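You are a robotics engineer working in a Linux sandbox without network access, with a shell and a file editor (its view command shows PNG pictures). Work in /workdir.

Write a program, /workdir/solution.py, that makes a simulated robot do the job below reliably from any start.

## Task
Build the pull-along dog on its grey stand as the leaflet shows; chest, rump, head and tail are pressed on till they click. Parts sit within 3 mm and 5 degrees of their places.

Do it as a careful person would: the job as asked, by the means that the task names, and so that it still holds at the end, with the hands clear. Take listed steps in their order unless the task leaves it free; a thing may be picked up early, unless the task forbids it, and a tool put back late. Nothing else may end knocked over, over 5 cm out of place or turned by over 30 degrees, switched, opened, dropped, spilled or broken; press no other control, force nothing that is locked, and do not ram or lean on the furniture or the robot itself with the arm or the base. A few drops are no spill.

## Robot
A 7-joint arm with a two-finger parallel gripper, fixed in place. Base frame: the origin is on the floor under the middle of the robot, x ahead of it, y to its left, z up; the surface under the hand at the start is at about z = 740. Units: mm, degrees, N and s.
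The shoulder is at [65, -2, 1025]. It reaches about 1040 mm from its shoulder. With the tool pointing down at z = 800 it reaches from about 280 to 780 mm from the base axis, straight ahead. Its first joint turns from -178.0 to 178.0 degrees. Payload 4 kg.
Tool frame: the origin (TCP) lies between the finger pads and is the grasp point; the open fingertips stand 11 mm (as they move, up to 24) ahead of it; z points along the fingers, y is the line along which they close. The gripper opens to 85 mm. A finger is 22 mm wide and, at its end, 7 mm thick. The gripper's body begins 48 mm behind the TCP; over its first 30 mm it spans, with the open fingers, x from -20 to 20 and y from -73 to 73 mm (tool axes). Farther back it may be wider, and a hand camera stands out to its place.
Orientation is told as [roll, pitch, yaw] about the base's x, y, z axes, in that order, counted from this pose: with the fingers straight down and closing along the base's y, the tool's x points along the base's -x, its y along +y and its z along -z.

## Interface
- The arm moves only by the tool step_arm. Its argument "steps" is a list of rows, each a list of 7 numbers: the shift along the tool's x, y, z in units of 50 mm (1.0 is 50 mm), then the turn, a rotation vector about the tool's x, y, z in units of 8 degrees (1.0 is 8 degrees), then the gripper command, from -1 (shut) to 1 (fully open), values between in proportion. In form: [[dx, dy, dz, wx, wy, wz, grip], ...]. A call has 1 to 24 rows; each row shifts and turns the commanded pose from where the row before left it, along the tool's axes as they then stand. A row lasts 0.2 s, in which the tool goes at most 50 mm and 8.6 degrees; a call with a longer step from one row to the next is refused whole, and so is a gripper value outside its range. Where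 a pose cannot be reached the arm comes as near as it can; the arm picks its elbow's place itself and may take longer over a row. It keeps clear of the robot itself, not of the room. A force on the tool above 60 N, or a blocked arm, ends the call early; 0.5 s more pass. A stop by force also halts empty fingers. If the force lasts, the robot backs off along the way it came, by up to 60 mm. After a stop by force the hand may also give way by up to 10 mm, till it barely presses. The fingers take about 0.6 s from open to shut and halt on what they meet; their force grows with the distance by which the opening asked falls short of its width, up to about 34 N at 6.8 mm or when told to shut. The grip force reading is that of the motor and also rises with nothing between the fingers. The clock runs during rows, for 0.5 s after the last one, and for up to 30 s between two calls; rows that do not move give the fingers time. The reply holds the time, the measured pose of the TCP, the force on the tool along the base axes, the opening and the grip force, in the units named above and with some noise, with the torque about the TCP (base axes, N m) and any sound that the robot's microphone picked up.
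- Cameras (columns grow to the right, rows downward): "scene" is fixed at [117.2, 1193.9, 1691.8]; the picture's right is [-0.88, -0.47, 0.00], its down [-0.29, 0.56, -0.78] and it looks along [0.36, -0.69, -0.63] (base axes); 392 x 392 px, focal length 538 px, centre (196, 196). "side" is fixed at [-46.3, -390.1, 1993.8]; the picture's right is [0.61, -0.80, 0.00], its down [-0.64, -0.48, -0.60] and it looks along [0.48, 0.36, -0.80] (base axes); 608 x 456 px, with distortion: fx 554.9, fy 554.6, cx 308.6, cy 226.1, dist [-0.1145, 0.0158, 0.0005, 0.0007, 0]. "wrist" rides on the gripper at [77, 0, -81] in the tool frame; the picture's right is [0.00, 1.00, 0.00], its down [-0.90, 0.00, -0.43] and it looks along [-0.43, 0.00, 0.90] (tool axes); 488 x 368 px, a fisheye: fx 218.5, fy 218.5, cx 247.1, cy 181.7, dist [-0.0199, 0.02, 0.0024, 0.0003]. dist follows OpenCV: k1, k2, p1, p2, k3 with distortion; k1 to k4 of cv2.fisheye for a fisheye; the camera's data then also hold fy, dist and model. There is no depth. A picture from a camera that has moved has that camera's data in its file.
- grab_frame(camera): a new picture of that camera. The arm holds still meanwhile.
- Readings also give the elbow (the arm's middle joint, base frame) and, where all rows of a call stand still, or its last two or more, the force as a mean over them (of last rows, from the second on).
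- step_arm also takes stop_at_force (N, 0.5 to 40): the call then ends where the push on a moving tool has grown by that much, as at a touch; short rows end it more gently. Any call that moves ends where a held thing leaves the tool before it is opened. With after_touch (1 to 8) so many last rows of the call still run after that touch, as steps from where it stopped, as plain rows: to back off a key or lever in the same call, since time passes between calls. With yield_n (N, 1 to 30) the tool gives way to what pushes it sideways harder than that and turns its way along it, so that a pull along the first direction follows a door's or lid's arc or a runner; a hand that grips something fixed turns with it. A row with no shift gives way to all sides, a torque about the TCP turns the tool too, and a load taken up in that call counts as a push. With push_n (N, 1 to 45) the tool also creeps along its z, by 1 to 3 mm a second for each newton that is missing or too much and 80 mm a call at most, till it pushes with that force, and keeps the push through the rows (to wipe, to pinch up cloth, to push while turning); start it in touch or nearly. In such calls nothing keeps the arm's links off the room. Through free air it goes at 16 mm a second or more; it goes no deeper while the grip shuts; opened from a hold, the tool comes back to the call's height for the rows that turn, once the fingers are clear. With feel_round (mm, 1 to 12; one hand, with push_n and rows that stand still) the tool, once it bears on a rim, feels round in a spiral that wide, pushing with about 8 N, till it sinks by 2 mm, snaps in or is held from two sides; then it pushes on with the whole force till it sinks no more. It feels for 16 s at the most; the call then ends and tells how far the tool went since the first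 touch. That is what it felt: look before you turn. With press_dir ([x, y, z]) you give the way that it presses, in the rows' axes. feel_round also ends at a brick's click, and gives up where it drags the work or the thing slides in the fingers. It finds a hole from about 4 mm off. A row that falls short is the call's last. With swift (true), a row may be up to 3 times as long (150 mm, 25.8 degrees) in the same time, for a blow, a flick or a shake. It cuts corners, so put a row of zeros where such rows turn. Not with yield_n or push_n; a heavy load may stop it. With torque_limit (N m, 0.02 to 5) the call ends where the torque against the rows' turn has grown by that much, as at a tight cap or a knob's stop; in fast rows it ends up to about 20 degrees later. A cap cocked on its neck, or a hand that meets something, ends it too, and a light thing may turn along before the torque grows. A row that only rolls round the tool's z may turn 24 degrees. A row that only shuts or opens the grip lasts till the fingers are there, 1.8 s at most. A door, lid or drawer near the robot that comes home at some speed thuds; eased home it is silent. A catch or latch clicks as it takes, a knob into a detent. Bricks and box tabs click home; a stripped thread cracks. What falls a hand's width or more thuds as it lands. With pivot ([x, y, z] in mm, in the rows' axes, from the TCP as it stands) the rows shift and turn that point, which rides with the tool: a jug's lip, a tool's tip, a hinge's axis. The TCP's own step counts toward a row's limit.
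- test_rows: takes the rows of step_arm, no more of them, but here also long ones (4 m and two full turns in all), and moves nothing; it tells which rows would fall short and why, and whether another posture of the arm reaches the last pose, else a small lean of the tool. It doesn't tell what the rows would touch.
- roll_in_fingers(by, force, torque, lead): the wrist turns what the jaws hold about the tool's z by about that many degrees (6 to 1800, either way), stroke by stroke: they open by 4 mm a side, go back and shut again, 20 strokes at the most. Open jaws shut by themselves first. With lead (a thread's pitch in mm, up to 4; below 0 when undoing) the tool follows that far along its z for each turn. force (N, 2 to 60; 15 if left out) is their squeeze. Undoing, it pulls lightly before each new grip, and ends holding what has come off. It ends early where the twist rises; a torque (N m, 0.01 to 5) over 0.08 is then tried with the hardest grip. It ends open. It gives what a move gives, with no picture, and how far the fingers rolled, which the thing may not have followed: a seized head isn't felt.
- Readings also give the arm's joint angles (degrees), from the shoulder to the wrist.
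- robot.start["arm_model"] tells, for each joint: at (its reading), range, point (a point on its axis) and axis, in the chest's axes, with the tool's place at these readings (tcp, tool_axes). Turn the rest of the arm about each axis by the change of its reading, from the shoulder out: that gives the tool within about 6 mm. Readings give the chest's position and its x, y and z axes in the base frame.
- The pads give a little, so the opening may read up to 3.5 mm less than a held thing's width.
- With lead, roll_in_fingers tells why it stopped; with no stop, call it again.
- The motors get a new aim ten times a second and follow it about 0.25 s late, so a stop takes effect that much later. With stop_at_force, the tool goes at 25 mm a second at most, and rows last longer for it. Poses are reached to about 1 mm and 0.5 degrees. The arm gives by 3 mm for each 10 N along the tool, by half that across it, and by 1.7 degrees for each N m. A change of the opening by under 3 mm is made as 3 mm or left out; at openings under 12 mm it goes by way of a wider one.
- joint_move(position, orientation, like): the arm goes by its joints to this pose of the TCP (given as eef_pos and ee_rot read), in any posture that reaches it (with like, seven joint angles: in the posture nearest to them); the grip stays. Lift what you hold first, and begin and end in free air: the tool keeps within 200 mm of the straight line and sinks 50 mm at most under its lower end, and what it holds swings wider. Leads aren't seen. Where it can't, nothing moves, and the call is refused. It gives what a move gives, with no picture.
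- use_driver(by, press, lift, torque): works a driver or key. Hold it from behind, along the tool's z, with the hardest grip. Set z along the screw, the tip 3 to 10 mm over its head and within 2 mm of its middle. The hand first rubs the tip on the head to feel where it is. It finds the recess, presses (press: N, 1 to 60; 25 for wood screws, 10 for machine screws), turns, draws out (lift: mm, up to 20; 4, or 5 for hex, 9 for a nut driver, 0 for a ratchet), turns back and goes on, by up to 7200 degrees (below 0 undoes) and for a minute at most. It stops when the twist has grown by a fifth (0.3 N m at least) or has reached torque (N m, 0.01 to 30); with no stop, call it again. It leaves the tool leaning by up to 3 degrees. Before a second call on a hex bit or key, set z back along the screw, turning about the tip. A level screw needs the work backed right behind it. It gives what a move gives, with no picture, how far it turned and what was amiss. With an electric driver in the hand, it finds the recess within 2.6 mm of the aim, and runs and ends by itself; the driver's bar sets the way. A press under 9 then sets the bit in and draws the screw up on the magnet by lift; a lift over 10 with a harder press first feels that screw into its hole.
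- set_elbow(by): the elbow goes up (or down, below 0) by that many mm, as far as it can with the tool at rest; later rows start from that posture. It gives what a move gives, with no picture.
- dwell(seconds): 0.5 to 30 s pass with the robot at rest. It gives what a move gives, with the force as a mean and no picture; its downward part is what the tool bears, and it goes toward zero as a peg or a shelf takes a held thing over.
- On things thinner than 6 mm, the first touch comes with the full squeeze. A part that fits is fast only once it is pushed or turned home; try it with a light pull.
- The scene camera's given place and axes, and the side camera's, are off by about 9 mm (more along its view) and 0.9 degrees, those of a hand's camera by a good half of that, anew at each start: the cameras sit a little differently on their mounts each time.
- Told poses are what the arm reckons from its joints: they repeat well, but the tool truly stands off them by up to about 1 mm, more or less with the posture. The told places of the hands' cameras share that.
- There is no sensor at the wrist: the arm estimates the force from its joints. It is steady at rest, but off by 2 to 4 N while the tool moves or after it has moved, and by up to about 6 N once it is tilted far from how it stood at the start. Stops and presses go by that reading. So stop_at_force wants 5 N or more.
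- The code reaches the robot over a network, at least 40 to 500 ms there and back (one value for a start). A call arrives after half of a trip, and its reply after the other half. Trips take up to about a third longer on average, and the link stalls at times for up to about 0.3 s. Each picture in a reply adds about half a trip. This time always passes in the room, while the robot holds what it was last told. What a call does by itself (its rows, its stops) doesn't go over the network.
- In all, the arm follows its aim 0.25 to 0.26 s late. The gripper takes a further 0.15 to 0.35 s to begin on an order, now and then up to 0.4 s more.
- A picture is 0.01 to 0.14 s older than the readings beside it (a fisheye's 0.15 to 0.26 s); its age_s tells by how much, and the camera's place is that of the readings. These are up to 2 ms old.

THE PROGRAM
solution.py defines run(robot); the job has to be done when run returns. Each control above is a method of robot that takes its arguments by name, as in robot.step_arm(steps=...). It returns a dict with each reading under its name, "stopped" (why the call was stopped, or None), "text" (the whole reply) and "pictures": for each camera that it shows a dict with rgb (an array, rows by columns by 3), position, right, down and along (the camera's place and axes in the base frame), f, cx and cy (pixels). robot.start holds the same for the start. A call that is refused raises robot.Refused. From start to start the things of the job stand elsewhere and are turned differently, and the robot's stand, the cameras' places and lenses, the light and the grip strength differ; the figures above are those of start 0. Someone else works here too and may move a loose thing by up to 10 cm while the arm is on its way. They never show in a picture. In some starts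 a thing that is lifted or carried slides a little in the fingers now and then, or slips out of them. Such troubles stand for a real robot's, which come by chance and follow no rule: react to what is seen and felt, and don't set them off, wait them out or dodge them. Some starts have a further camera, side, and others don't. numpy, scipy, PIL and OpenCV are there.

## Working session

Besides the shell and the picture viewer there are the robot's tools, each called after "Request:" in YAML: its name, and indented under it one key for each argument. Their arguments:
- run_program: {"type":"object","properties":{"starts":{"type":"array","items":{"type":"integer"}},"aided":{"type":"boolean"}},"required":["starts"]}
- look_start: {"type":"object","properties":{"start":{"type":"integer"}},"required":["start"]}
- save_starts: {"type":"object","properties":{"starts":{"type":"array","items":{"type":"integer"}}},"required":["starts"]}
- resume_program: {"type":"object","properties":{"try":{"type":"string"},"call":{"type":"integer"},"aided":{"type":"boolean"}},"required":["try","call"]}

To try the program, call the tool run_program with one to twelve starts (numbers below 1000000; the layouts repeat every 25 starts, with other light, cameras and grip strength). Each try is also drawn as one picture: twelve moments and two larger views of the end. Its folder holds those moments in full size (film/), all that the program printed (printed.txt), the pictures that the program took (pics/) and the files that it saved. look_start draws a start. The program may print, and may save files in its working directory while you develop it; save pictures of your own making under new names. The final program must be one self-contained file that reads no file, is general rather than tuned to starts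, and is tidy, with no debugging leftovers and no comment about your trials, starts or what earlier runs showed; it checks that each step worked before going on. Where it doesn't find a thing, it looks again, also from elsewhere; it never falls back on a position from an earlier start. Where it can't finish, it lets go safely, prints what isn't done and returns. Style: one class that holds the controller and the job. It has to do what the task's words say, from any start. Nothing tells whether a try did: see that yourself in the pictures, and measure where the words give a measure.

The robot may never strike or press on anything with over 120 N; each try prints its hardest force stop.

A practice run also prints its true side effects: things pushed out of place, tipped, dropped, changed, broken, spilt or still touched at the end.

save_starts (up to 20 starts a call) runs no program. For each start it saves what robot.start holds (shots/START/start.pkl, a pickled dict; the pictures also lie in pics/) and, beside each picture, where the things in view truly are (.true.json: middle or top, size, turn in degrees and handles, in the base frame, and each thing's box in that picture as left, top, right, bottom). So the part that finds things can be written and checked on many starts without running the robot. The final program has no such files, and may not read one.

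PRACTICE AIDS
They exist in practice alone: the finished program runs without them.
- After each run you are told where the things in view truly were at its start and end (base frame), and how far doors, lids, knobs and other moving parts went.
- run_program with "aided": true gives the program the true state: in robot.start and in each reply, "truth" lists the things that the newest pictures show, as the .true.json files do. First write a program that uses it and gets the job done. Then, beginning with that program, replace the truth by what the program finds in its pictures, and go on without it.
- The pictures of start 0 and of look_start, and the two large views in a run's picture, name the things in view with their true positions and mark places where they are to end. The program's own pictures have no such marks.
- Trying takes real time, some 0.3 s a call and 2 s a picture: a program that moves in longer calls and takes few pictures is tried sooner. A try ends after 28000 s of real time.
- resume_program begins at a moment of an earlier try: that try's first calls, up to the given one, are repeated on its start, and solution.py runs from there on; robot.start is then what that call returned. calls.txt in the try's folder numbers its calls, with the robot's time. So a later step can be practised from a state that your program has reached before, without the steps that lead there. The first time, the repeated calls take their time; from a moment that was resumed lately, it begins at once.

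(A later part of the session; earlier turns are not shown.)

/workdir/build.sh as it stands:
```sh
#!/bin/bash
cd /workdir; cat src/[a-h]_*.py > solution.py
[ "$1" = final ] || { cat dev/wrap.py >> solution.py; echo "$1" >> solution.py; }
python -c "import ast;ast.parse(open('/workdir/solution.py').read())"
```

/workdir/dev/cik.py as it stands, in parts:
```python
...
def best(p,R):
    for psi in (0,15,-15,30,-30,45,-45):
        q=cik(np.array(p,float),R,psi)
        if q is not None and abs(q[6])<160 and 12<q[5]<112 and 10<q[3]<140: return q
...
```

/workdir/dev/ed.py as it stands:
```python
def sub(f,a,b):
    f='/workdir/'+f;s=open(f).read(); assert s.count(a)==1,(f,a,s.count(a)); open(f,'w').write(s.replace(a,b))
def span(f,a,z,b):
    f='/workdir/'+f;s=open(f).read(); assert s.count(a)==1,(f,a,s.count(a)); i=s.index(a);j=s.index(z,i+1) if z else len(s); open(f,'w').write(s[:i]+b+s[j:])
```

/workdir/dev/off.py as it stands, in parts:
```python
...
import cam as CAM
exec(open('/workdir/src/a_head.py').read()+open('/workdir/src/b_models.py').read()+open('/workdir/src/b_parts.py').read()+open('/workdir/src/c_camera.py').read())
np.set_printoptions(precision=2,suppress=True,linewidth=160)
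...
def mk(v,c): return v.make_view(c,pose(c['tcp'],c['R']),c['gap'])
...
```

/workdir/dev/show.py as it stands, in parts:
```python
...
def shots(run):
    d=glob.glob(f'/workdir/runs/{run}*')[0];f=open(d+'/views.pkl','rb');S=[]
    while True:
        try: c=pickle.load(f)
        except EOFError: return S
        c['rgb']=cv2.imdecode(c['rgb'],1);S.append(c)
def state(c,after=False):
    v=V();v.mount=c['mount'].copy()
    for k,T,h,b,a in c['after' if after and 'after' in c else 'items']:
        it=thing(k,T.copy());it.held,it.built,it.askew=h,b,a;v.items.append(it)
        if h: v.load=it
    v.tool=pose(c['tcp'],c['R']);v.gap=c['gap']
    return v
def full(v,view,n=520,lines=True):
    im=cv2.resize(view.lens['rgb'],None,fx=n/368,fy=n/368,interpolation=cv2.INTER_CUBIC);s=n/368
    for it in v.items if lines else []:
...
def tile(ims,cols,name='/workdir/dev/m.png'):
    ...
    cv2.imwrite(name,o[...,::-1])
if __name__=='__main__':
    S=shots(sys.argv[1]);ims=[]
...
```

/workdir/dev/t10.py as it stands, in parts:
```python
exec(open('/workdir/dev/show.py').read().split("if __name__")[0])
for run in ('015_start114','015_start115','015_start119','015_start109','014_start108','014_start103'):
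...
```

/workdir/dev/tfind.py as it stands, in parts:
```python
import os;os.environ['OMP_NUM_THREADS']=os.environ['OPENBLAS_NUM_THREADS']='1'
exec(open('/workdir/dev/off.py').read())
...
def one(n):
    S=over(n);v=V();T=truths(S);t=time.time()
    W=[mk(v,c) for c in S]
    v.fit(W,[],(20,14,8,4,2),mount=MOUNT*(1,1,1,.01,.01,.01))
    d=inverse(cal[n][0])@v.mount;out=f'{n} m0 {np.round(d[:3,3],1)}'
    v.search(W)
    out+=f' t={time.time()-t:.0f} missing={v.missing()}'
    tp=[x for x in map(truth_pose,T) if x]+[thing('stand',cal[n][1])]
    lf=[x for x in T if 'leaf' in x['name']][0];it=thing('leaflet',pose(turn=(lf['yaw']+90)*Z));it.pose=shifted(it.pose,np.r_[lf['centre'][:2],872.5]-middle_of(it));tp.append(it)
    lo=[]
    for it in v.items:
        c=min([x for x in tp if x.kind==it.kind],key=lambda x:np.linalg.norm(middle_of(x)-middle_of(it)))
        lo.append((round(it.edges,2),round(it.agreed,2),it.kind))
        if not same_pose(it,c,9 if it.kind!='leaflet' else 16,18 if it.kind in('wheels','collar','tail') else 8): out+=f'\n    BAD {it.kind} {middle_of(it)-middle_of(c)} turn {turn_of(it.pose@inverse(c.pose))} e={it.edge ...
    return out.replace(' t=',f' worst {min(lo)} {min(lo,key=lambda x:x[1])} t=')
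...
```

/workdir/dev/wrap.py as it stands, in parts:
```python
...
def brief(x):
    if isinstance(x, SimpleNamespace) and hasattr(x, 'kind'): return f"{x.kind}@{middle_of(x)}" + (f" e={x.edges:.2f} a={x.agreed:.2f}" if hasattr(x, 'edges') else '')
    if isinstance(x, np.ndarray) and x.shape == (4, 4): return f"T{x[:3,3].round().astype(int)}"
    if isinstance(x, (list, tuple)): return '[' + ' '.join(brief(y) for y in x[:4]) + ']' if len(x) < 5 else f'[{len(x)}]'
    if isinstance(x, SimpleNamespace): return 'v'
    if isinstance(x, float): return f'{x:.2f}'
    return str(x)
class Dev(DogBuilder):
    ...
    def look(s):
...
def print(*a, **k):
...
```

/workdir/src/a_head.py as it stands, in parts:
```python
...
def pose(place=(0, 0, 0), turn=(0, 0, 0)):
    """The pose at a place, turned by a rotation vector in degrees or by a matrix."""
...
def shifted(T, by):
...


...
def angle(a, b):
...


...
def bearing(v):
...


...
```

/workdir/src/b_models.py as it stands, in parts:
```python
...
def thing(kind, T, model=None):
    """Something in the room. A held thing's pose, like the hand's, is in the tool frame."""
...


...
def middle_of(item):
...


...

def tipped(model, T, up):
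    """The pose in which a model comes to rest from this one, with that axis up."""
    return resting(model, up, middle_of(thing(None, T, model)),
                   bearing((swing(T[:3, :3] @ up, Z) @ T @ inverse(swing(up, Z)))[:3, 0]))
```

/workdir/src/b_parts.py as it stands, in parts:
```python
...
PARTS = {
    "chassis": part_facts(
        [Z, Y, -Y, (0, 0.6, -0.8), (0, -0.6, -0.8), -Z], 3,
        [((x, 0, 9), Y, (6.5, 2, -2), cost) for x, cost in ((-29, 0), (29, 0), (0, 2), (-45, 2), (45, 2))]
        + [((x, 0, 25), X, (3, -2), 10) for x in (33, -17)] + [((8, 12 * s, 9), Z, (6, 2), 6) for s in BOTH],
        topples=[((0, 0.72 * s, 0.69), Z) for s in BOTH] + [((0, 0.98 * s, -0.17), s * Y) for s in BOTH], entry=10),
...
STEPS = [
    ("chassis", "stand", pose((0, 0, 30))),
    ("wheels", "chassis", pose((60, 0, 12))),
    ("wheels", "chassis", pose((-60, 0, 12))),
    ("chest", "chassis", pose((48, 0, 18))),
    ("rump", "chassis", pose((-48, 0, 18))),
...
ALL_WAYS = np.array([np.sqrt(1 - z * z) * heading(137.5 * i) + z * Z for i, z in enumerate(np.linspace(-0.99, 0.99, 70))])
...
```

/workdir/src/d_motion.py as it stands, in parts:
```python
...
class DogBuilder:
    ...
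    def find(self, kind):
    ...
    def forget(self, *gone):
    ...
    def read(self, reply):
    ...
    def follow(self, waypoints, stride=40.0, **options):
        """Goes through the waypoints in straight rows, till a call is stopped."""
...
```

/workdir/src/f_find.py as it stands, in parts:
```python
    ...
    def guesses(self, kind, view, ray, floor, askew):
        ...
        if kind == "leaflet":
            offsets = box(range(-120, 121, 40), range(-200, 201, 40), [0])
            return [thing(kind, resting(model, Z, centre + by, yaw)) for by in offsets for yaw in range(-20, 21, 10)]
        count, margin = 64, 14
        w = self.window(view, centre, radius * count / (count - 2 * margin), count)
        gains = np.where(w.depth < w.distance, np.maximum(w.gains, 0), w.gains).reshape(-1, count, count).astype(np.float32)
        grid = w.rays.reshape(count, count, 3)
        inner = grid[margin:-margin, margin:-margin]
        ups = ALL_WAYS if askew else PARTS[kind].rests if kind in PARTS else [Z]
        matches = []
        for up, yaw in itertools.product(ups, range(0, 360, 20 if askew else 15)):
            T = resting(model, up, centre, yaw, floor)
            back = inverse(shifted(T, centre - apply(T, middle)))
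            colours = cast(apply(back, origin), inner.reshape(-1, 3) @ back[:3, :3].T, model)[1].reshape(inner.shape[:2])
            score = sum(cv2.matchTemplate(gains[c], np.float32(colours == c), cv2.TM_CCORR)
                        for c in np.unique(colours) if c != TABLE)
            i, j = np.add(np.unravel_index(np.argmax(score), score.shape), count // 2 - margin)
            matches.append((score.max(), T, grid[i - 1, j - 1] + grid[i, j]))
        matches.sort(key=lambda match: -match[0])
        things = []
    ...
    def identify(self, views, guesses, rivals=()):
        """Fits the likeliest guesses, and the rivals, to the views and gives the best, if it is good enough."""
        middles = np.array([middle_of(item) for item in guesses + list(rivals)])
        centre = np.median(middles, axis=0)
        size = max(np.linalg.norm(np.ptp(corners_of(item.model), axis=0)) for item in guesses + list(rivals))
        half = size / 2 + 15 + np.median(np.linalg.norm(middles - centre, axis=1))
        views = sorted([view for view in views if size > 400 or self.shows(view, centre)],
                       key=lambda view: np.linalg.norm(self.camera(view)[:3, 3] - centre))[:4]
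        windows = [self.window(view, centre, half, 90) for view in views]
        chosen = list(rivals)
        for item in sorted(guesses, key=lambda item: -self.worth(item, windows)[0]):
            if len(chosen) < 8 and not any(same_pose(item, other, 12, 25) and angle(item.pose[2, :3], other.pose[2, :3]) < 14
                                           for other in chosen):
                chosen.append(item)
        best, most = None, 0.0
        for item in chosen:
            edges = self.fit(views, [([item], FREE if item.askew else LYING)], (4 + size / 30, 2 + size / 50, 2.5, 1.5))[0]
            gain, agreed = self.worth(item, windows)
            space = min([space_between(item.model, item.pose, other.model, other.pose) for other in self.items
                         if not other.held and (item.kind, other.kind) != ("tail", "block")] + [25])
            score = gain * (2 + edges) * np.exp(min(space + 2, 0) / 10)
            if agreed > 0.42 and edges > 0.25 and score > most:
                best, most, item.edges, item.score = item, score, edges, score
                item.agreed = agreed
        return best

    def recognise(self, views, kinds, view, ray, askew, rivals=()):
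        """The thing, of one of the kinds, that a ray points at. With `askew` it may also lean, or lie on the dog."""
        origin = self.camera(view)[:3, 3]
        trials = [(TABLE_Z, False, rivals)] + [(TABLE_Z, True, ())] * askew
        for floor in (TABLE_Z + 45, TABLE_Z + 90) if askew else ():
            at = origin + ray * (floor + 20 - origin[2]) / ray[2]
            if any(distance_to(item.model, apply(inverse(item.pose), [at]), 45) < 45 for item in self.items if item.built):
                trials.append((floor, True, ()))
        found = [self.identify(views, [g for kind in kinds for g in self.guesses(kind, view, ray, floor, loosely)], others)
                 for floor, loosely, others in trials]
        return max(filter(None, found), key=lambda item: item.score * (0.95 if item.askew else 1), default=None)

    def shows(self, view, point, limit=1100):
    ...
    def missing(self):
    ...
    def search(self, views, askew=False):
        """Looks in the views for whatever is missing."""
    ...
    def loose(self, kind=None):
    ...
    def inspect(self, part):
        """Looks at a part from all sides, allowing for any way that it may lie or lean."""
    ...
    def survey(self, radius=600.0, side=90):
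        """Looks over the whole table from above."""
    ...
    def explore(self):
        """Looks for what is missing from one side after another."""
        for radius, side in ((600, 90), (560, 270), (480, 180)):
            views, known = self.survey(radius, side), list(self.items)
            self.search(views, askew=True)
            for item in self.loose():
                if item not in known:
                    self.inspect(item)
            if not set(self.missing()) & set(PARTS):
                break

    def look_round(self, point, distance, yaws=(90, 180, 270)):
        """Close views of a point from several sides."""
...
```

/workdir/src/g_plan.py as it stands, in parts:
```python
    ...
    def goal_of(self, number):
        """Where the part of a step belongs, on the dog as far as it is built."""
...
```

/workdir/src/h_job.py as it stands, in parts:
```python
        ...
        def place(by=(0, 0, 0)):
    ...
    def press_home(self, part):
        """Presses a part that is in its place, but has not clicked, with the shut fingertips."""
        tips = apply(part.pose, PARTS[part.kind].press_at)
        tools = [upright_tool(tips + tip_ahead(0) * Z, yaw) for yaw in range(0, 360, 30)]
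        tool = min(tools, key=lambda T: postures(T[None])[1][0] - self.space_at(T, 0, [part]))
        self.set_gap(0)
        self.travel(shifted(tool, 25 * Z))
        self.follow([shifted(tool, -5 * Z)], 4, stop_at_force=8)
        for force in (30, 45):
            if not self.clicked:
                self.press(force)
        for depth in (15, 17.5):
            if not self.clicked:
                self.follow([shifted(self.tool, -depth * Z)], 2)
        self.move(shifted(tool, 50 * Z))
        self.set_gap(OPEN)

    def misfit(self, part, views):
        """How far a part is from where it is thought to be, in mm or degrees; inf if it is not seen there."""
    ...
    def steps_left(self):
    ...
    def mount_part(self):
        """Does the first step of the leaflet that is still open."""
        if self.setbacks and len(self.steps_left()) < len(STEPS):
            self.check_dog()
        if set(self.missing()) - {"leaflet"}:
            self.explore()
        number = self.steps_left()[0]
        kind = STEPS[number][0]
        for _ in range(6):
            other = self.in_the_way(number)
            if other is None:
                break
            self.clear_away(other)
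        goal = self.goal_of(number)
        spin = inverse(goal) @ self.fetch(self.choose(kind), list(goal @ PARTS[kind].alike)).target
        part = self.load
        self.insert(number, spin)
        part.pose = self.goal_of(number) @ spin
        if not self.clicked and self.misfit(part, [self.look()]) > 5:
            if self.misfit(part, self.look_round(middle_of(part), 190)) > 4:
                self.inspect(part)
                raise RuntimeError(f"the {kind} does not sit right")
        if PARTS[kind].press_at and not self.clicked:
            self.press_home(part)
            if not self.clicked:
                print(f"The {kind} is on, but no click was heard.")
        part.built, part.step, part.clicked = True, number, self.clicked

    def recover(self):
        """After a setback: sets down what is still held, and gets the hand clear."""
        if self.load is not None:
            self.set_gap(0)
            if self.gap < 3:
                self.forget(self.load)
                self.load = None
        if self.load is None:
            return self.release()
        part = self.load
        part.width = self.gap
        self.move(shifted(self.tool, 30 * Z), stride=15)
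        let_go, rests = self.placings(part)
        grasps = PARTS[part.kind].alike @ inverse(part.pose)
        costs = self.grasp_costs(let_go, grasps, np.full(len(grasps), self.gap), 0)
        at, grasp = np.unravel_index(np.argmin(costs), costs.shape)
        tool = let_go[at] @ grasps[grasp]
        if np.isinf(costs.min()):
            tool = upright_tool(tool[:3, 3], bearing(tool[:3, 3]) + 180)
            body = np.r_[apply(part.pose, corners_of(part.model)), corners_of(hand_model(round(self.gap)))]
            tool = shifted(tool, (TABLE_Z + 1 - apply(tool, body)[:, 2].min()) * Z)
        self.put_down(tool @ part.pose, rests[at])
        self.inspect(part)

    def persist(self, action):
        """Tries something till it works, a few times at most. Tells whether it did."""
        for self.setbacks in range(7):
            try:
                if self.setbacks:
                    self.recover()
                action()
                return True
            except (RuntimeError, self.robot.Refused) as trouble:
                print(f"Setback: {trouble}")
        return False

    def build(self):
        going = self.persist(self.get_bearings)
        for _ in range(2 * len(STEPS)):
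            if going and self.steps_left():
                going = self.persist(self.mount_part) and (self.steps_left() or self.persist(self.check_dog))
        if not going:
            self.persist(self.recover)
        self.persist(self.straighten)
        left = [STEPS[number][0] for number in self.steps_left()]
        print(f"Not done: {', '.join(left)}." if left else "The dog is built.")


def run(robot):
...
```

View /workdir/dev/m.png

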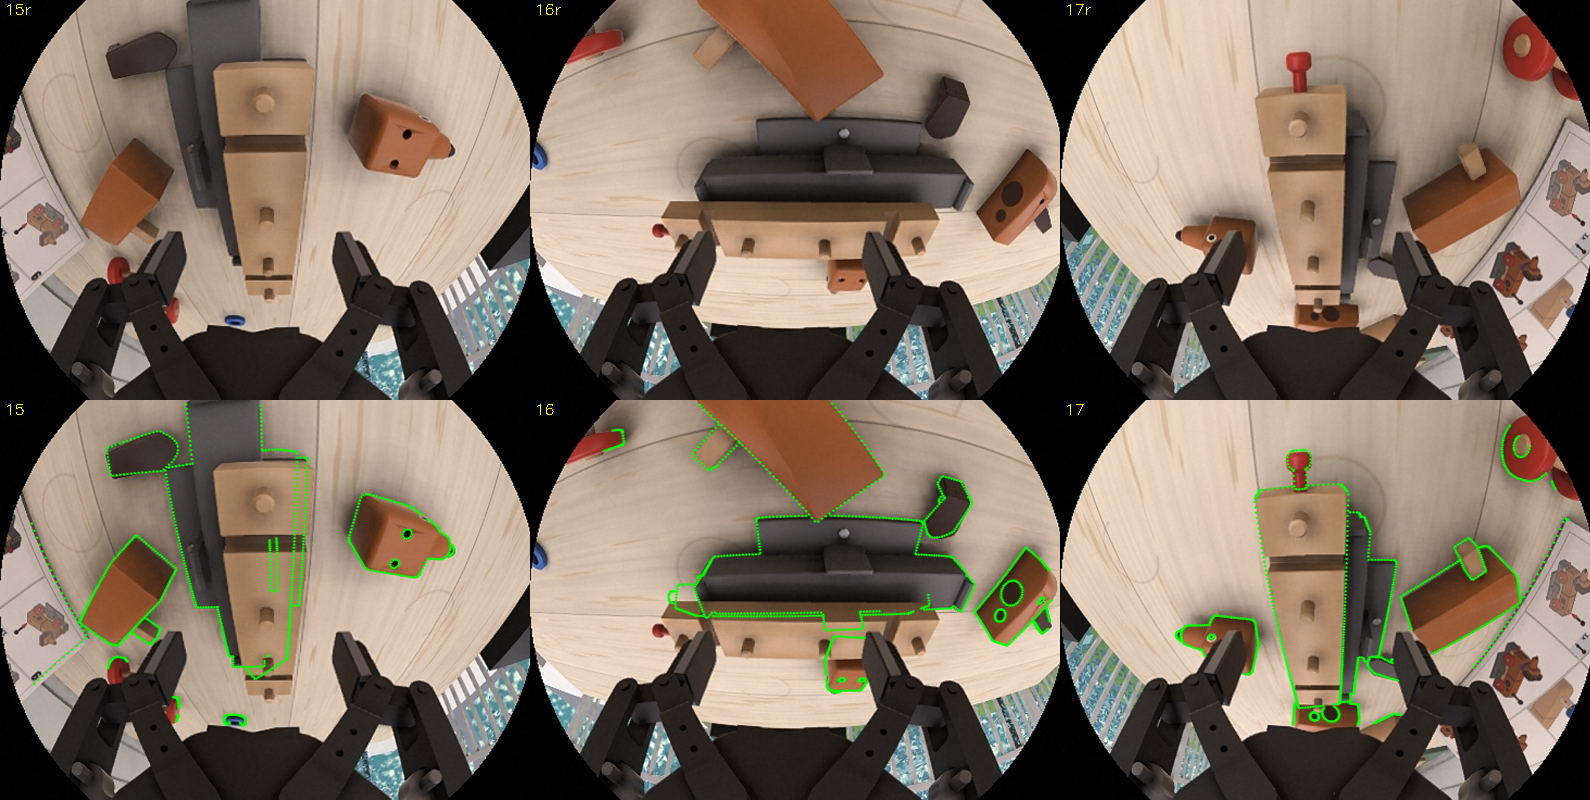

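```bash
cd /workdir && grep -E "DROPPED|PRINT|review|inspect|reidentify \[v v v|NONE|press_home|snap|seat|insert|TOUCH|over its" runs/020_start123/log.txt | cut -c1-215
```

```text
[27 44s]   review gone new stand@[598.6  92.2 760.9] e=0.84 a=0.79 leaflet@[909.5  89.3 872.7] e=0.73 a=0.94 rump@[ 581.9 -321.4  761.8] e=0.76 a=0.87 missing []
[53 100s] insert 0 T[0 0 0]
[58 111s] DROPPED chassis [-12.6 -60.2   0. ]
[58 111s] PRINT Setback: test drop of the chassis
[88 159s]   review gone new chassis@[535.1  55.5 754.3] e=0.64 a=0.90 missing []
[94 180s]   plan chassis@[527.9  62.5 754.8] e=0.56 a=0.86 NONE 
[94 180s] inspect chassis@[527.9  62.5 754.8] e=0.56 a=0.86
[109 211s]   reidentify [v v v] chassis@[536.   56.4 754.5] e=0.40 a=0.81 -> chassis@[537.1  56.5 758.6] e=0.82 a=0.87 11.5s
[116 236s]   reidentify [v v v v] chassis@[537.1  56.5 758.6] e=0.83 a=0.90 -> chassis@[537.1  56.5 758.6] e=0.83 a=0.90 1.9s
[123 247s] insert 0 T[0 0 0]
[138 267s]    seat [-0.6 -0.3 -0.2] [-0.2  0.1  0. ] 0.93
[150 285s] insert 1 T[0 0 0]
[155 293s] DROPPED wheels [  8.  -19.2   0. ]
[155 293s] PRINT Setback: test drop of the wheels
[171 318s]    seat [-0.1 -0.  -0.6] [ 0.  -1.2 -0. ] 0.83
[198 362s]   review gone new wheels@[605.3 144.  762.1] e=0.31 a=0.75 missing []
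[204 375s]   review gone new wheels@[611.5 164.3 762. ] e=0.33 a=0.88 missing []
[210 387s] inspect wheels@[549.6 129.7 762.1] e=0.32 a=0.86
[226 415s]   reidentify [v v v] wheels@[549.2 132.6 762.1] e=0.32 a=0.86 -> None 18.4s
[262 498s] insert 1 T[0 0 0]
[269 511s]     step_arm7 {'stop_at_force': 10} p=[598.8, 147.0, 811.7] F=[0.0, -0.1, 1.4] gap=69.9 gf=23.6 stopped in row 5: TOUCH
[269 511s] PRINT Setback: the wheels could not be brought over its place
[279 530s] inspect wheels@[456.  307.6 762. ] e=0.73 a=0.93
[296 559s]   reidentify [v v v] wheels@[452.1 307.8 762.2] e=0.73 a=0.90 -> wheels@[452.1 307.8 762.2] e=0.73 a=0.90 7.8s
[313 595s]    seat [-0.   0.  -0.4] [-0.  -0.7 -0. ] 0.88
[336 626s]   review gone new wheels@[590.4 299.6 761.6] e=0.78 a=0.88 missing []
[343 646s] inspect wheels@[589.9 300.1 762. ] e=0.72 a=0.93
[359 676s]   reidentify [v v v] wheels@[589.9 300.  762.1] e=0.72 a=0.91 -> wheels@[590.  300.  762.1] e=0.73 a=0.91 9.9s
[365 700s]   reidentify [v v v v] wheels@[590.  300.  762.1] e=0.72 a=0.92 -> wheels@[590.  300.  762.1] e=0.72 a=0.92 1.6s
[372 710s] insert 1 T[0 0 0]
[389 739s]    seat [-0.4 -0.4  1. ] [ 0.8 -1.  -1. ] 0.71
[396 755s]   reidentify [v v v v] wheels@[452.2 307.8 762.2] e=0.74 a=0.90 -> wheels@[452.2 307.8 762.2] e=0.74 a=0.90 1.1s
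[403 765s] insert 2 T[0 0 0]
[419 793s]    seat [0.5 1.3 1.5] [-1.3  0.6  0. ] 0.7
[456 866s] insert 3 T[0 0 0]
[457 869s] PRINT Setback: the chest slipped out of the fingers
[474 900s]    seat [-0.1  0.1 -0.4] [0.1 0.  0.3] 0.69
[474 900s]    seat [0.1 0.2 0.1] [-0.4 -0.1  0.2] 0.71
[497 932s]   review gone new chest@[ 444.1 -261.3  759.4] e=0.80 a=0.94 missing []
[533 1008s] insert 3 T[0 0 0]
[539 1022s] DROPPED chest [ -4.8 -36.7   0. ]
[539 1022s] PRINT Setback: test drop of the chest
[557 1053s]    seat [-0.4 -0.5 -0.3] [-0.6  0.4 -1.1] 0.65
[557 1053s]    seat [ 1.4 -0.4  0.3] [ 0.6 -0.7  0.9] 0.51
[580 1087s]   review gone new chest@[643.5 116.5 781. ] e=0.45 a=0.94 missing []
[587 1107s] inspect chest@[643.7 121.2 781.1] e=0.43 a=0.83
[603 1136s]   reidentify [v v v] chest@[643.3 117.1 781. ] e=0.43 a=0.83 -> chest@[659.9 116.6 788.6] e=0.69 a=0.93 11.8s
[611 1163s]   reidentify [v v v v] chest@[660.3 116.3 789.2] e=0.71 a=0.92 -> chest@[660.3 116.3 789.2] e=0.71 a=0.92 1.7s
[634 1207s] inspect chest@[479.4 361.1 786.6] e=0.89 a=0.94
[648 1232s]   reidentify [v v v] chest@[477.3 362.2 786.3] e=0.71 a=0.92 -> chest@[477.3 362.2 786.3] e=0.71 a=0.92 7.4s
[655 1254s]   reidentify [v v v v] chest@[477.5 362.  786.4] e=0.74 a=0.92 -> chest@[477.5 362.  786.4] e=0.74 a=0.92 1.9s
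[662 1266s] insert 3 T[0 0 0]
[672 1287s]     step_arm9 {'stop_at_force': 7} p=[600.3, 172.1, 877.9] F=[-1.0, -0.2, 1.1] gap=14.0 gf=23.3 stopped in row 8: TOUCH
[673 1292s]     step_arm5 {'push_n': 10, 'press_dir': [0.49, 0.01, 0.87], 'feel_round': 4} p=[599.5, 169.5, 865.5] F=[0.0, -0.1, 0.3] gap=14.0 gf=24.2 the tool went since the first touch: [-0.4, -2.7, -12.3] | heard
[690 1323s] insert 4 T[0 0 0]
[696 1335s] DROPPED rump [-8.9  4.7  0. ]
[696 1335s] PRINT Setback: test drop of the rump
[712 1360s]    seat [-1.8 -0.8  2.7] [-0.1 -6.7  0.6] 0.48
[734 1396s]   review gone new rump@[589.9  40.7 762. ] e=0.37 a=0.55 missing []
[734 1396s]   plan rump@[589.9  40.7 762. ] e=0.37 a=0.55 NONE 
[734 1396s] inspect rump@[589.9  40.7 762. ] e=0.37 a=0.55
[747 1425s]   reidentify [v v v] rump@[589.8  42.2 762. ] e=0.37 a=0.55 -> rump@[593.5  43.4 822.8] e=0.70 a=0.93 14.4s
[753 1454s]   reidentify [v v v v] rump@[593.2  43.4 822.7] e=0.71 a=0.96 -> rump@[593.2  43.4 822.7] e=0.71 a=0.96 1.5s
[760 1465s] insert 4 T[0 0 0]
[768 1476s]     step_arm12 {'stop_at_force': 7} p=[600.0, 46.7, 840.8] F=[-1.3, 1.3, -0.6] gap=40.0 gf=23.7 stopped in row 11: TOUCH
[769 1480s]     step_arm5 {'push_n': 10, 'press_dir': [-0.01, 0.01, 1.0], 'feel_round': 4} p=[600.3, 46.6, 830.2] F=[-0.7, 0.3, 1.0] gap=40.0 gf=24.3 the tool went since the first touch: [0.1, 0.4, -1.0] | heard: sn
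[786 1509s] insert 5 T[0 0 0]
[791 1518s] DROPPED collar [-3.7 -8.4  0. ]
[791 1518s] PRINT Setback: test drop of the collar
[832 1584s] inspect collar@[588.6 118.7 837.6] e=0.88 a=0.92
[847 1629s]   reidentify [v v v] collar@[589.  119.4 836.9] e=0.88 a=0.95 -> collar@[589.  119.4 836.9] e=0.88 a=0.93 18.2s
[854 1662s]   reidentify [v v v v] collar@[589.  119.3 836.8] e=0.87 a=0.96 -> collar@[589.  119.3 836.8] e=0.87 a=0.96 0.7s
[861 1671s] insert 5 T[ 0  0 10]
[877 1698s]    seat [ 0.2 -0.2  0.1] [ 0.  -1.9  0.2] 0.87
[889 1717s] insert 6 T[0 0 0]
[894 1728s] DROPPED head [ 9.3 26.7  0. ]
[894 1728s] PRINT Setback: test drop of the head
[910 1753s]    seat [ 0.2  0.  -0. ] [-1.1 -1.7 -0.4] 0.88
[933 1785s]   review gone new head@[711.4 417.3 759.8] e=0.85 a=0.88 missing []
[968 1854s] insert 6 T[0 0 0]
[969 1858s] PRINT Setback: the head slipped out of the fingers
[985 1886s]    seat [ 0.3  0.1 -0. ] [-1.  -1.8  0.2] 0.86
[1007 1922s]   review gone new head@[440.  232.6 761.1] e=0.85 a=0.89 missing []
[1012 1934s] inspect head@[440.1 233.3 760.8] e=0.87 a=0.95
[1026 1958s]   reidentify [v v v] head@[440.1 233.1 761.3] e=0.76 a=0.90 -> head@[440.1 233.1 761.3] e=0.76 a=0.90 13.7s
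[1034 1991s]   reidentify [v v v v] head@[440.1 233.2 761.4] e=0.78 a=0.91 -> head@[440.1 233.2 761.4] e=0.78 a=0.91 2.2s
[1041 2002s] insert 6 T[0 0 0]
[1042 2006s] PRINT Setback: the head slipped out of the fingers
[1061 2040s]    seat [0.4 0.1 0.2] [-0.1 -3.   1.1] 0.86
[1083 2075s]   review gone new head@[510.1 305.5 760.1] e=0.87 a=0.89 missing []
[1089 2092s] inspect head@[509.5 306.2 759.9] e=0.62 a=0.81
[1106 2131s]   reidentify [v v v] head@[510.2 306.2 760.2] e=0.76 a=0.90 -> head@[510.2 306.2 760.3] e=0.77 a=0.90 13.3s
[1114 2164s]   reidentify [v v v v] head@[510.2 306.  760.2] e=0.72 a=0.88 -> head@[510.2 306.  760.2] e=0.72 a=0.88 2.0s
[1137 2212s] inspect head@[406.3 244.3 783.5] e=0.84 a=0.94
[1150 2235s]   reidentify [v v v] head@[407.1 244.  783.7] e=0.74 a=0.89 -> head@[407.1 244.  783.7] e=0.74 a=0.89 10.4s
[1158 2262s]   reidentify [v v v v] head@[407.1 244.1 783.7] e=0.77 a=0.90 -> head@[407.1 244.1 783.7] e=0.77 a=0.90 2.2s
[1181 2306s] inspect head@[496.9 418.3 761. ] e=0.84 a=0.92
[1195 2329s]   reidentify [v v v] head@[497.5 418.3 761.4] e=0.83 a=0.91 -> head@[497.5 418.3 761.4] e=0.83 a=0.91 13.5s
[1201 2356s]   reidentify [v v v v] head@[497.5 418.3 761.5] e=0.84 a=0.91 -> head@[497.5 418.3 761.5] e=0.84 a=0.91 1.8s
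[1206 2366s] PRINT Setback: the head slipped out of the fingers
[1222 2393s]    seat [ 0.5 -0.1  0.2] [-1.3 -2.2 -0.7] 0.88
[1247 2433s]   review gone new head@[499.1 417.5 760.9] e=0.82 a=0.87 missing []
[1253 2448s] inspect head@[498.9 417.7 761.1] e=0.83 a=0.95
[1270 2489s]   reidentify [v v v] head@[499.1 417.5 761.2] e=0.84 a=0.92 -> head@[499.1 417.5 761.2] e=0.84 a=0.92 13.5s
[1276 2516s]   reidentify [v v v v] head@[499.  417.5 761.3] e=0.84 a=0.93 -> head@[499.  417.5 761.3] e=0.84 a=0.93 2.1s
[1283 2530s] insert 6 T[0 0 0]
[1294 2547s]     step_arm11 {'stop_at_force': 7} p=[599.7, 165.7, 889.0] F=[-0.4, -1.0, 0.4] gap=40.0 gf=23.9 stopped in row 11: TOUCH
[1301 2555s]    seat [ 0.2 -0.3  6.2] [1.1 0.6 0.2] 0.89
[1314 2578s]    seat [0.3 0.2 4.9] [ 0.8 -0.2  0. ] 0.82
[1314 2578s] inspect head@[599.6 182.4 863.4] e=0.77 a=0.93
[1327 2599s]   reidentify [v v v] head@[599.3 182.9 867. ] e=0.55 a=0.95 -> head@[600.1 182.5 868.5] e=0.84 a=0.93 33.9s
[1327 2599s] PRINT Setback: the head does not sit right
[1343 2653s]    seat [0.4 0.4 0.2] [ 0.2 -0.4  0.1] 0.86
[1348 2660s]   reidentify [v v v v] head@[600.1 182.7 868.5] e=0.81 a=0.96 -> head@[600.1 182.7 868.5] e=0.81 a=0.96 3.1s
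[1355 2673s] insert 6 T[0 0 0]
[1363 2685s]     step_arm11 {'stop_at_force': 7} p=[599.1, 162.3, 889.6] F=[-0.4, 1.3, -0.8] gap=40.0 gf=24.0 stopped in row 10: TOUCH
[1370 2693s]    seat [0.9 2.9 5.9] [-3.3 -0.4  0.2] 0.85
[1383 2714s]    seat [0.8 2.6 5.2] [-2.1 -0.4 -0.2] 0.84
[1383 2714s] inspect head@[599.2 180.5 863.4] e=0.77 a=0.96
[1397 2735s]   reidentify [v v v] head@[598.2 184.1 865.4] e=0.36 a=0.93 -> head@[601.3 183.5 871.2] e=0.41 a=0.87 35.9s
[1397 2735s] PRINT Setback: the head does not sit right
[1414 2791s]    seat [ 0.3 -0.1  0.3] [ 0.2 -0.8 -0.2] 0.47
[1420 2804s]   reidentify [v v v v] head@[600.  183.2 868.7] e=0.84 a=0.92 -> head@[600.  183.2 868.7] e=0.84 a=0.92 2.3s
[1432 2826s] insert 6 T[0 0 0]
[1440 2839s]     step_arm11 {'stop_at_force': 7} p=[600.9, 160.8, 880.9] F=[-2.0, -1.1, -2.2] gap=40.0 gf=24.0 stopped in row 11: TOUCH
[1447 2846s]    seat [-0.7  0.4  7. ] [-1.5  0.9 -0.4] 0.87
[1464 2873s]    seat [-0.6 -0.4  5.6] [ 0.5 -1.1 -0.1] 0.85
[1464 2873s] inspect head@[601.8 183.5 863.4] e=0.84 a=0.96
[1477 2894s]   reidentify [v v v] head@[598.4 184.5 864.6] e=0.30 a=0.90 -> head@[602.4 183.4 871.3] e=0.40 a=0.86 35.0s
[1477 2894s] PRINT Setback: the head does not sit right
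[1482 2931s] PRINT Not done: head, ear, ear, tail.
```

```bash
cd /workdir && cat > /tmp/e5.py <<'EOF'
exec(open('/workdir/dev/ed.py').read())
f='src/f_find.py'
sub(f,'''        ups = ALL_WAYS if askew else PARTS[kind].rests if kind in PARTS else [Z]
        matches = []
        for up, yaw in itertools.product(ups, range(0, 360, 20 if askew else 15)):
''','''        ways = list(itertools.product(PARTS[kind].rests if kind in PARTS else [Z], range(0, 360, 15)))
        matches = []
        for up, yaw in ways + list(itertools.product(ALL_WAYS, range(0, 360, 20))) * askew:
''')
sub(f,'''        return max(filter(None, found), key=lambda item: item.score * (0.95 if item.askew else 1), default=None)
''','''        best = max(filter(None, found), key=lambda item: item.score * (0.95 if item.askew else 1), default=None)
        return self.identify(views, turned_over(best), [best]) if askew and best is not None and best.askew else best
''')
sub(f,'''            views, known = self.survey(radius, side), list(self.items)
            self.search''','''            known, views = list(self.items), self.survey(radius, side)
            self.forget(*[item for item in self.loose() if item not in known and item.edges < 0.55])
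            known = list(self.items)
            self.search''')
sub('src/b_models.py','''def tipped(model''','''def turned_over(item):
    """Copies of a thing in all the other ways that it can lie squarely in about the same place."""
    copies = [thing(item.kind, item.pose @ pose(turn=R)) for R in Rotation.create_group("O").as_matrix()]
    for copy in copies:
        copy.pose, copy.askew = shifted(copy.pose, middle_of(item) - middle_of(copy)), True
    return copies


def tipped(model''')
EOF
python /tmp/e5.py; cat > dev/t16.py <<'EOF'
# python dev/t16.py RUN kind shots... : askew search for a kind in these shots, against truth
import os;os.environ['OMP_NUM_THREADS']=os.environ['OPENBLAS_NUM_THREADS']='1'
exec(open('/workdir/dev/show.py').read().split("if __name__")[0])
S=shots(sys.argv[1]);kind=sys.argv[2];ks=[int(a) for a in sys.argv[3:]]
v=state(S[ks[0]]);T=[t for k in ks for t in S[k]['truth'] if kind in t['name']]
if kind not in v.missing(): v.forget(min(v.loose(kind),key=lambda i:np.linalg.norm(middle_of(i)-middle_of(v.find('stand')))))
W=[mk(v,S[k]) for k in ks];old=list(v.items);t=time.time();v.search(W,askew=True)
for i in v.items:
    if i not in old:
        c=min(T,key=lambda t:np.linalg.norm(t['centre']-middle_of(i)))
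        print(i.kind,middle_of(i),f'tilt {angle(i.pose[:3,2],Z):.0f} yaw {bearing(i.pose[:3,0]):.0f} e={i.edges:.2f} a={i.agreed:.2f} askew={i.askew}','true',c['centre'],c['tilt'],c['yaw'],f'{time.time()-t:.0f}s')
tile([full(v,w,400) for w in W],3)
EOF
python dev/t16.py 020_start122 chassis 10 11 12 13 14 & python dev/t16.py 020_start122 chassis 15 16 17; wait
```

```text
chassis [630.77 -14.91 793.17] tilt 2 yaw 89 e=0.91 a=0.91 askew=True true [631.0, -14.0, 793.0] 1 -90.0 10s
chassis [630.63 -32.57 794.38] tilt 1 yaw -90 e=0.70 a=0.92 askew=True true [631.0, -14.0, 793.0] 1 -90.0 11s
```

```bash
cd /workdir && cat > /tmp/e6.py <<'EOF'
exec(open('/workdir/dev/ed.py').read())
f='src/h_job.py'
sub(f,'''        self.follow([shifted(tool, -5 * Z)], 4, stop_at_force=8)
''','''        self.follow([shifted(tool, -15 * Z)], 4, stop_at_force=8)
''')
sub(f,'''        for depth in (15, 17.5):
            if not self.clicked:
                self.follow([shifted(self.tool, -depth * Z)], 2)
''','')
span(f,'''        part.pose = self.goal_of(number) @ spin
''','''    def recover''','''        if PARTS[kind].press_at and not self.clicked and self.misfit(part, [self.look()]) < 6:
            self.press_home(part)
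        part.pose = self.goal_of(number) @ spin
        if not self.clicked and (PARTS[kind].press_at or self.misfit(part, [self.look()]) > 5):
            if self.misfit(part, self.look_round(middle_of(part), 190)) > 4:
                self.inspect(part)
                raise RuntimeError(f"the {kind} does not sit right")
        part.built, part.step, part.clicked = True, number, self.clicked

''')
sub(f,'''        left = [STEPS[number][0] for number in self.steps_left()]
''','''        left = [STEPS[number][0] for number in self.steps_left()]
        left += [f"the click of the {item.kind}" for item in self.items
                 if item.step is not None and PARTS[item.kind].press_at and not item.clicked]
''')
sub(f,'for self.setbacks in range(7):','for self.setbacks in range(10):')
sub('src/f_find.py','''                item.agreed = agreed
''','')
sub('dev/wrap.py',''' e={x.edges:.2f} a={x.agreed:.2f}"''',''' e={x.edges:.2f}"''')
EOF
python /tmp/e6.py; sed -i 's/ a={i.agreed:.2f}//' dev/t16.py; sed -i 's/round(it.agreed,2)/0/; s/ a={it.agreed:.2f}//' dev/tfind.py; ./build.sh "DROP = set(PARTS); NOPRESS = True"; cp -r src /workdir/dev/src020
```

```text
(no output)
```

Request:
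run_program:
  starts: [124,129]
  aided: true

```text
start 124: the program ran to its end; ended at 3011 s after 1540 calls; force stops 0; side effects: none; picture: runs/021_start124/film.png
truly, at the start (base frame, mm): toy chassis middle [426.0, 216.0, 755.0], turned 38.0 degrees; pair of toy wheels middle [671.0, 329.0, 762.0], turned -120.0 degrees; pair of toy wheels middle [785.0, 402.0, 762.0], turned -102.0 degrees; toy collar middle [707.0, 592.0, 745.0], turned 94.0 degrees; toy ear middle [765.0, -46.0, 746.0], turned 33.0 degrees; toy ear middle [750.0, 89.0, 746.0], turned -162.0 degrees; toy dog chest middle [608.0, -107.0, 760.0], turned -122.0 degrees; spotted toy rump middle [443.0, 62.0, 762.0], turned 156.0 degrees; toy dog head middle [740.0, 199.0, 761.0], turned -35.0 degrees; toy tail middle [764.0, -234.0, 811.0], turned -74.0 degrees; peg block middle [751.0, -186.0, 765.0], turned -74.0 degrees
truly, at the end (base frame, mm): toy chassis middle [600.0, 154.0, 785.0], turned -90.0 degrees; pair of toy wheels middle [601.0, 85.0, 782.0], turned 90.0 degrees; pair of toy wheels middle [601.0, 205.0, 782.0], turned -90.0 degrees; toy collar middle [601.0, 213.0, 837.0], turned 135.0 degrees; toy ear middle [616.0, 209.0, 870.0], turned 89.0 degrees; toy ear middle [585.0, 209.0, 870.0], turned -91.0 degrees; toy dog chest middle [601.0, 193.0, 823.0], turned -90.0 degrees; spotted toy rump middle [600.0, 97.0, 810.0], turned -90.0 degrees; toy dog head middle [601.0, 233.0, 863.0], turned -90.0 degrees; toy tail middle [600.0, 79.0, 853.0], turned -153.0 degrees
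Setback: test drop of the chassis
Setback: test drop of the wheels
Setback: the wheels is not rightly between the fingers
Setback: the wheels is not rightly between the fingers
Setback: the wheels is not rightly between the fingers
Setback: the wheels is not rightly between the fingers
Setback: the wheels is not rightly between the fingers
Setback: the wheels is not rightly between the fingers
Setback: test drop of the chest
Setback: test drop of the rump
Setback: test drop of the collar
Setback: test drop of the head
Setback: test drop of the ear
Setback: test drop of the tail
Setback: the tail slipped out of the fingers
The dog is built.

start 129: the program ran to its end; ended at 2547 s after 1325 calls; force stops 0; side effects: none; picture: runs/021_start129/film.png
truly, at the start (base frame, mm): toy chassis middle [670.0, 524.0, 755.0], turned 29.0 degrees; pair of toy wheels middle [640.0, 279.0, 762.0], turned -91.0 degrees; pair of toy wheels middle [613.0, 389.0, 762.0], turned -57.0 degrees; toy collar middle [661.0, 184.0, 745.0], turned 58.0 degrees; toy ear middle [698.0, 21.0, 746.0], turned -55.0 degrees; toy ear middle [754.0, -24.0, 746.0], turned -57.0 degrees; toy dog chest middle [447.0, 119.0, 760.0], turned -118.0 degrees; spotted toy rump middle [454.0, -279.0, 762.0], turned -167.0 degrees; toy dog head middle [883.0, -162.0, 761.0], turned 141.0 degrees; toy tail middle [594.0, -195.0, 811.0], turned -122.0 degrees
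truly, at the end (base frame, mm): toy chassis middle [600.0, 104.0, 785.0], turned -90.0 degrees; pair of toy wheels middle [601.0, 155.0, 782.0], turned -89.0 degrees; pair of toy wheels middle [602.0, 35.0, 782.0], turned -90.0 degrees; toy collar middle [601.0, 163.0, 837.0], turned 126.0 degrees; toy ear middle [585.0, 159.0, 870.0], turned -90.0 degrees; toy ear middle [616.0, 159.0, 870.0], turned 89.0 degrees; toy dog chest middle [600.0, 143.0, 823.0], turned -90.0 degrees; spotted toy rump middle [601.0, 47.0, 810.0], turned -90.0 degrees; toy dog head middle [600.0, 184.0, 863.0], turned -90.0 degrees; toy tail middle [601.0, 29.0, 853.0], turned 80.0 degrees; peg block middle [621.0, -153.0, 765.0], turned -122.0 degrees
Setback: the chassis slipped out of the fingers
Setback: test drop of the chassis
Setback: test drop of the wheels
Setback: test drop of the chest
Setback: test drop of the rump
Setback: test drop of the collar
Setback: test drop of the head
Setback: test drop of the ear
Setback: test drop of the tail
Setback: there is no grasp for the tail
Setback: the tail does not sit right
The dog is built.
```

```bash
cd /workdir; grep -B5 "not rightly" runs/021_start124/log.txt | cut -c1-220; grep -E "press_home" -A6 runs/021_start124/log.txt | cut -c1-200 | head -40
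```

```text
[233 432s]   plan wheels@[ 471.9 -230.1  774. ] e=0.84 w39 tip[ 0 -6 -6] tilt 45>45 final=False 
[239 444s]    shot 41 q [-69  43  -8 115 -62  46 -32]
[239 444s]   reidentify [v] wheels@[ 472.9 -230.1  774.2] e=0.74 -> wheels@[ 472.9 -230.1  774.2] e=0.74 0.2s
[239 444s] take wheels@[ 472.9 -230.1  774.2] e=0.74 T[ 0 10 10] 38.84
[243 452s]     step_arm3 {} p=[463.8, -235.7, 785.2] F=[0.7, 0.9, 0.7] gap=8.2 gf=22.0 
[243 452s] PRINT Setback: the wheels is not rightly between the fingers
--
[359 674s]   plan wheels@[ 465.9 -235.9  774.4] e=0.75 w39 tip[ 0 -6 -6] tilt 45>45 final=False 
[366 694s]    shot 64 q [-57  43  11 115 -70  57 -26]
[366 694s]   reidentify [v v v v] wheels@[ 465.9 -235.8  774.5] e=0.74 -> wheels@[ 465.9 -235.8  774.5] e=0.74 0.5s
[366 694s] take wheels@[ 465.9 -235.8  774.5] e=0.74 T[ 0 10 10] 38.84
[370 702s]     step_arm3 {} p=[456.4, -241.0, 785.3] F=[1.7, 1.1, 1.7] gap=8.2 gf=22.4 
[370 702s] PRINT Setback: the wheels is not rightly between the fingers
--
[386 730s]   plan wheels@[ 465.9 -235.8  774.5] e=0.74 w39 tip[ 0 -6 -6] tilt 45>45 final=False 
[393 750s]    shot 68 q [-52  44  19 115 -72  62 -24]
[393 750s]   reidentify [5] wheels@[ 466.1 -235.9  774.5] e=0.64 -> wheels@[ 466.1 -235.9  774.5] e=0.64 0.6s
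[393 750s] take wheels@[ 466.1 -235.9  774.5] e=0.64 T[ 0 10 10] 38.84
[397 757s]     step_arm3 {} p=[457.4, -241.4, 784.9] F=[2.1, 0.7, 1.5] gap=8.2 gf=21.9 
[397 757s] PRINT Setback: the wheels is not rightly between the fingers
--
[413 784s]   plan wheels@[ 466.1 -235.9  774.5] e=0.64 w39 tip[ 0 -6 -6] tilt 45>45 final=False 
[420 804s]    shot 72 q [-49  45  24 114 -72  67 -23]
[420 804s]   reidentify [6] wheels@[ 466.1 -235.9  774.5] e=0.64 -> wheels@[ 466.1 -235.9  774.5] e=0.64 0.5s
[420 804s] take wheels@[ 466.1 -235.9  774.5] e=0.64 T[ 0 10 10] 38.84
[424 811s]     step_arm3 {} p=[456.8, -241.7, 785.6] F=[1.3, -0.3, 0.5] gap=8.2 gf=21.8 
[424 811s] PRINT Setback: the wheels is not rightly between the fingers
--
[440 838s]   plan wheels@[ 466.1 -235.9  774.5] e=0.64 w39 tip[ 0 -6 -6] tilt 45>45 final=False 
[447 860s]    shot 76 q [-45  46  29 114 -74  70 -22]
[447 860s]   reidentify [7] wheels@[ 466.1 -236.   774.6] e=0.65 -> wheels@[ 466.1 -236.   774.6] e=0.65 0.4s
[447 860s] take wheels@[ 466.1 -236.   774.6] e=0.65 T[ 0 10 10] 38.84
[451 866s]     step_arm3 {} p=[456.8, -241.2, 785.2] F=[2.4, 1.7, 1.4] gap=30.9 gf=0.0 stopped in row 3: the held thing left the tool; the commanded pose is now the measured one
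[451 866s] PRINT Setback: the wheels is not rightly between the fingers
--
[470 900s]   plan wheels@[ 466.1 -236.   774.6] e=0.65 w39 tip[ 0 -6 -6] tilt 45>45 final=False 
[478 919s]    shot 80 q [-56  44  12 113 -68  59 153]
[478 919s]   reidentify [8] wheels@[ 466.  -236.   774.5] e=0.52 -> wheels@[ 466.  -236.   774.5] e=0.52 0.3s
[478 919s] take wheels@[ 466.  -236.   774.5] e=0.52 T[ 0 10 10] 38.84
[482 926s]     step_arm3 {} p=[457.1, -241.3, 785.3] F=[2.0, 1.3, 1.5] gap=8.2 gf=22.3 
[482 926s] PRINT Setback: the wheels is not rightly between the fingers
[1518 2971s] press_home tail@[599.6  78.  853.6] e=0.66
[1519 2974s]     step_arm3 {} p=[598.8, 41.5, 937.4] F=[3.2, -0.7, -1.3] gap=0.0 gf=17.5 
[1522 2981s]     step_arm10 {'stop_at_force': 8} p=[600.9, 79.4, 909.9] F=[0.6, -0.8, 0.1] gap=0.0 gf=18.0 heard: snap | stopped in row 9: TOUCH
[1524 2984s] check_dog
[1529 2991s]    shot 256 q [  2  42   0  70 -15  73 -73]
[1533 2998s]    shot 257 q [ 13  64  -9  24   7 107  -3]
[1538 3007s]    shot 258 q [  2  43 -30  70  21  73  72]
```

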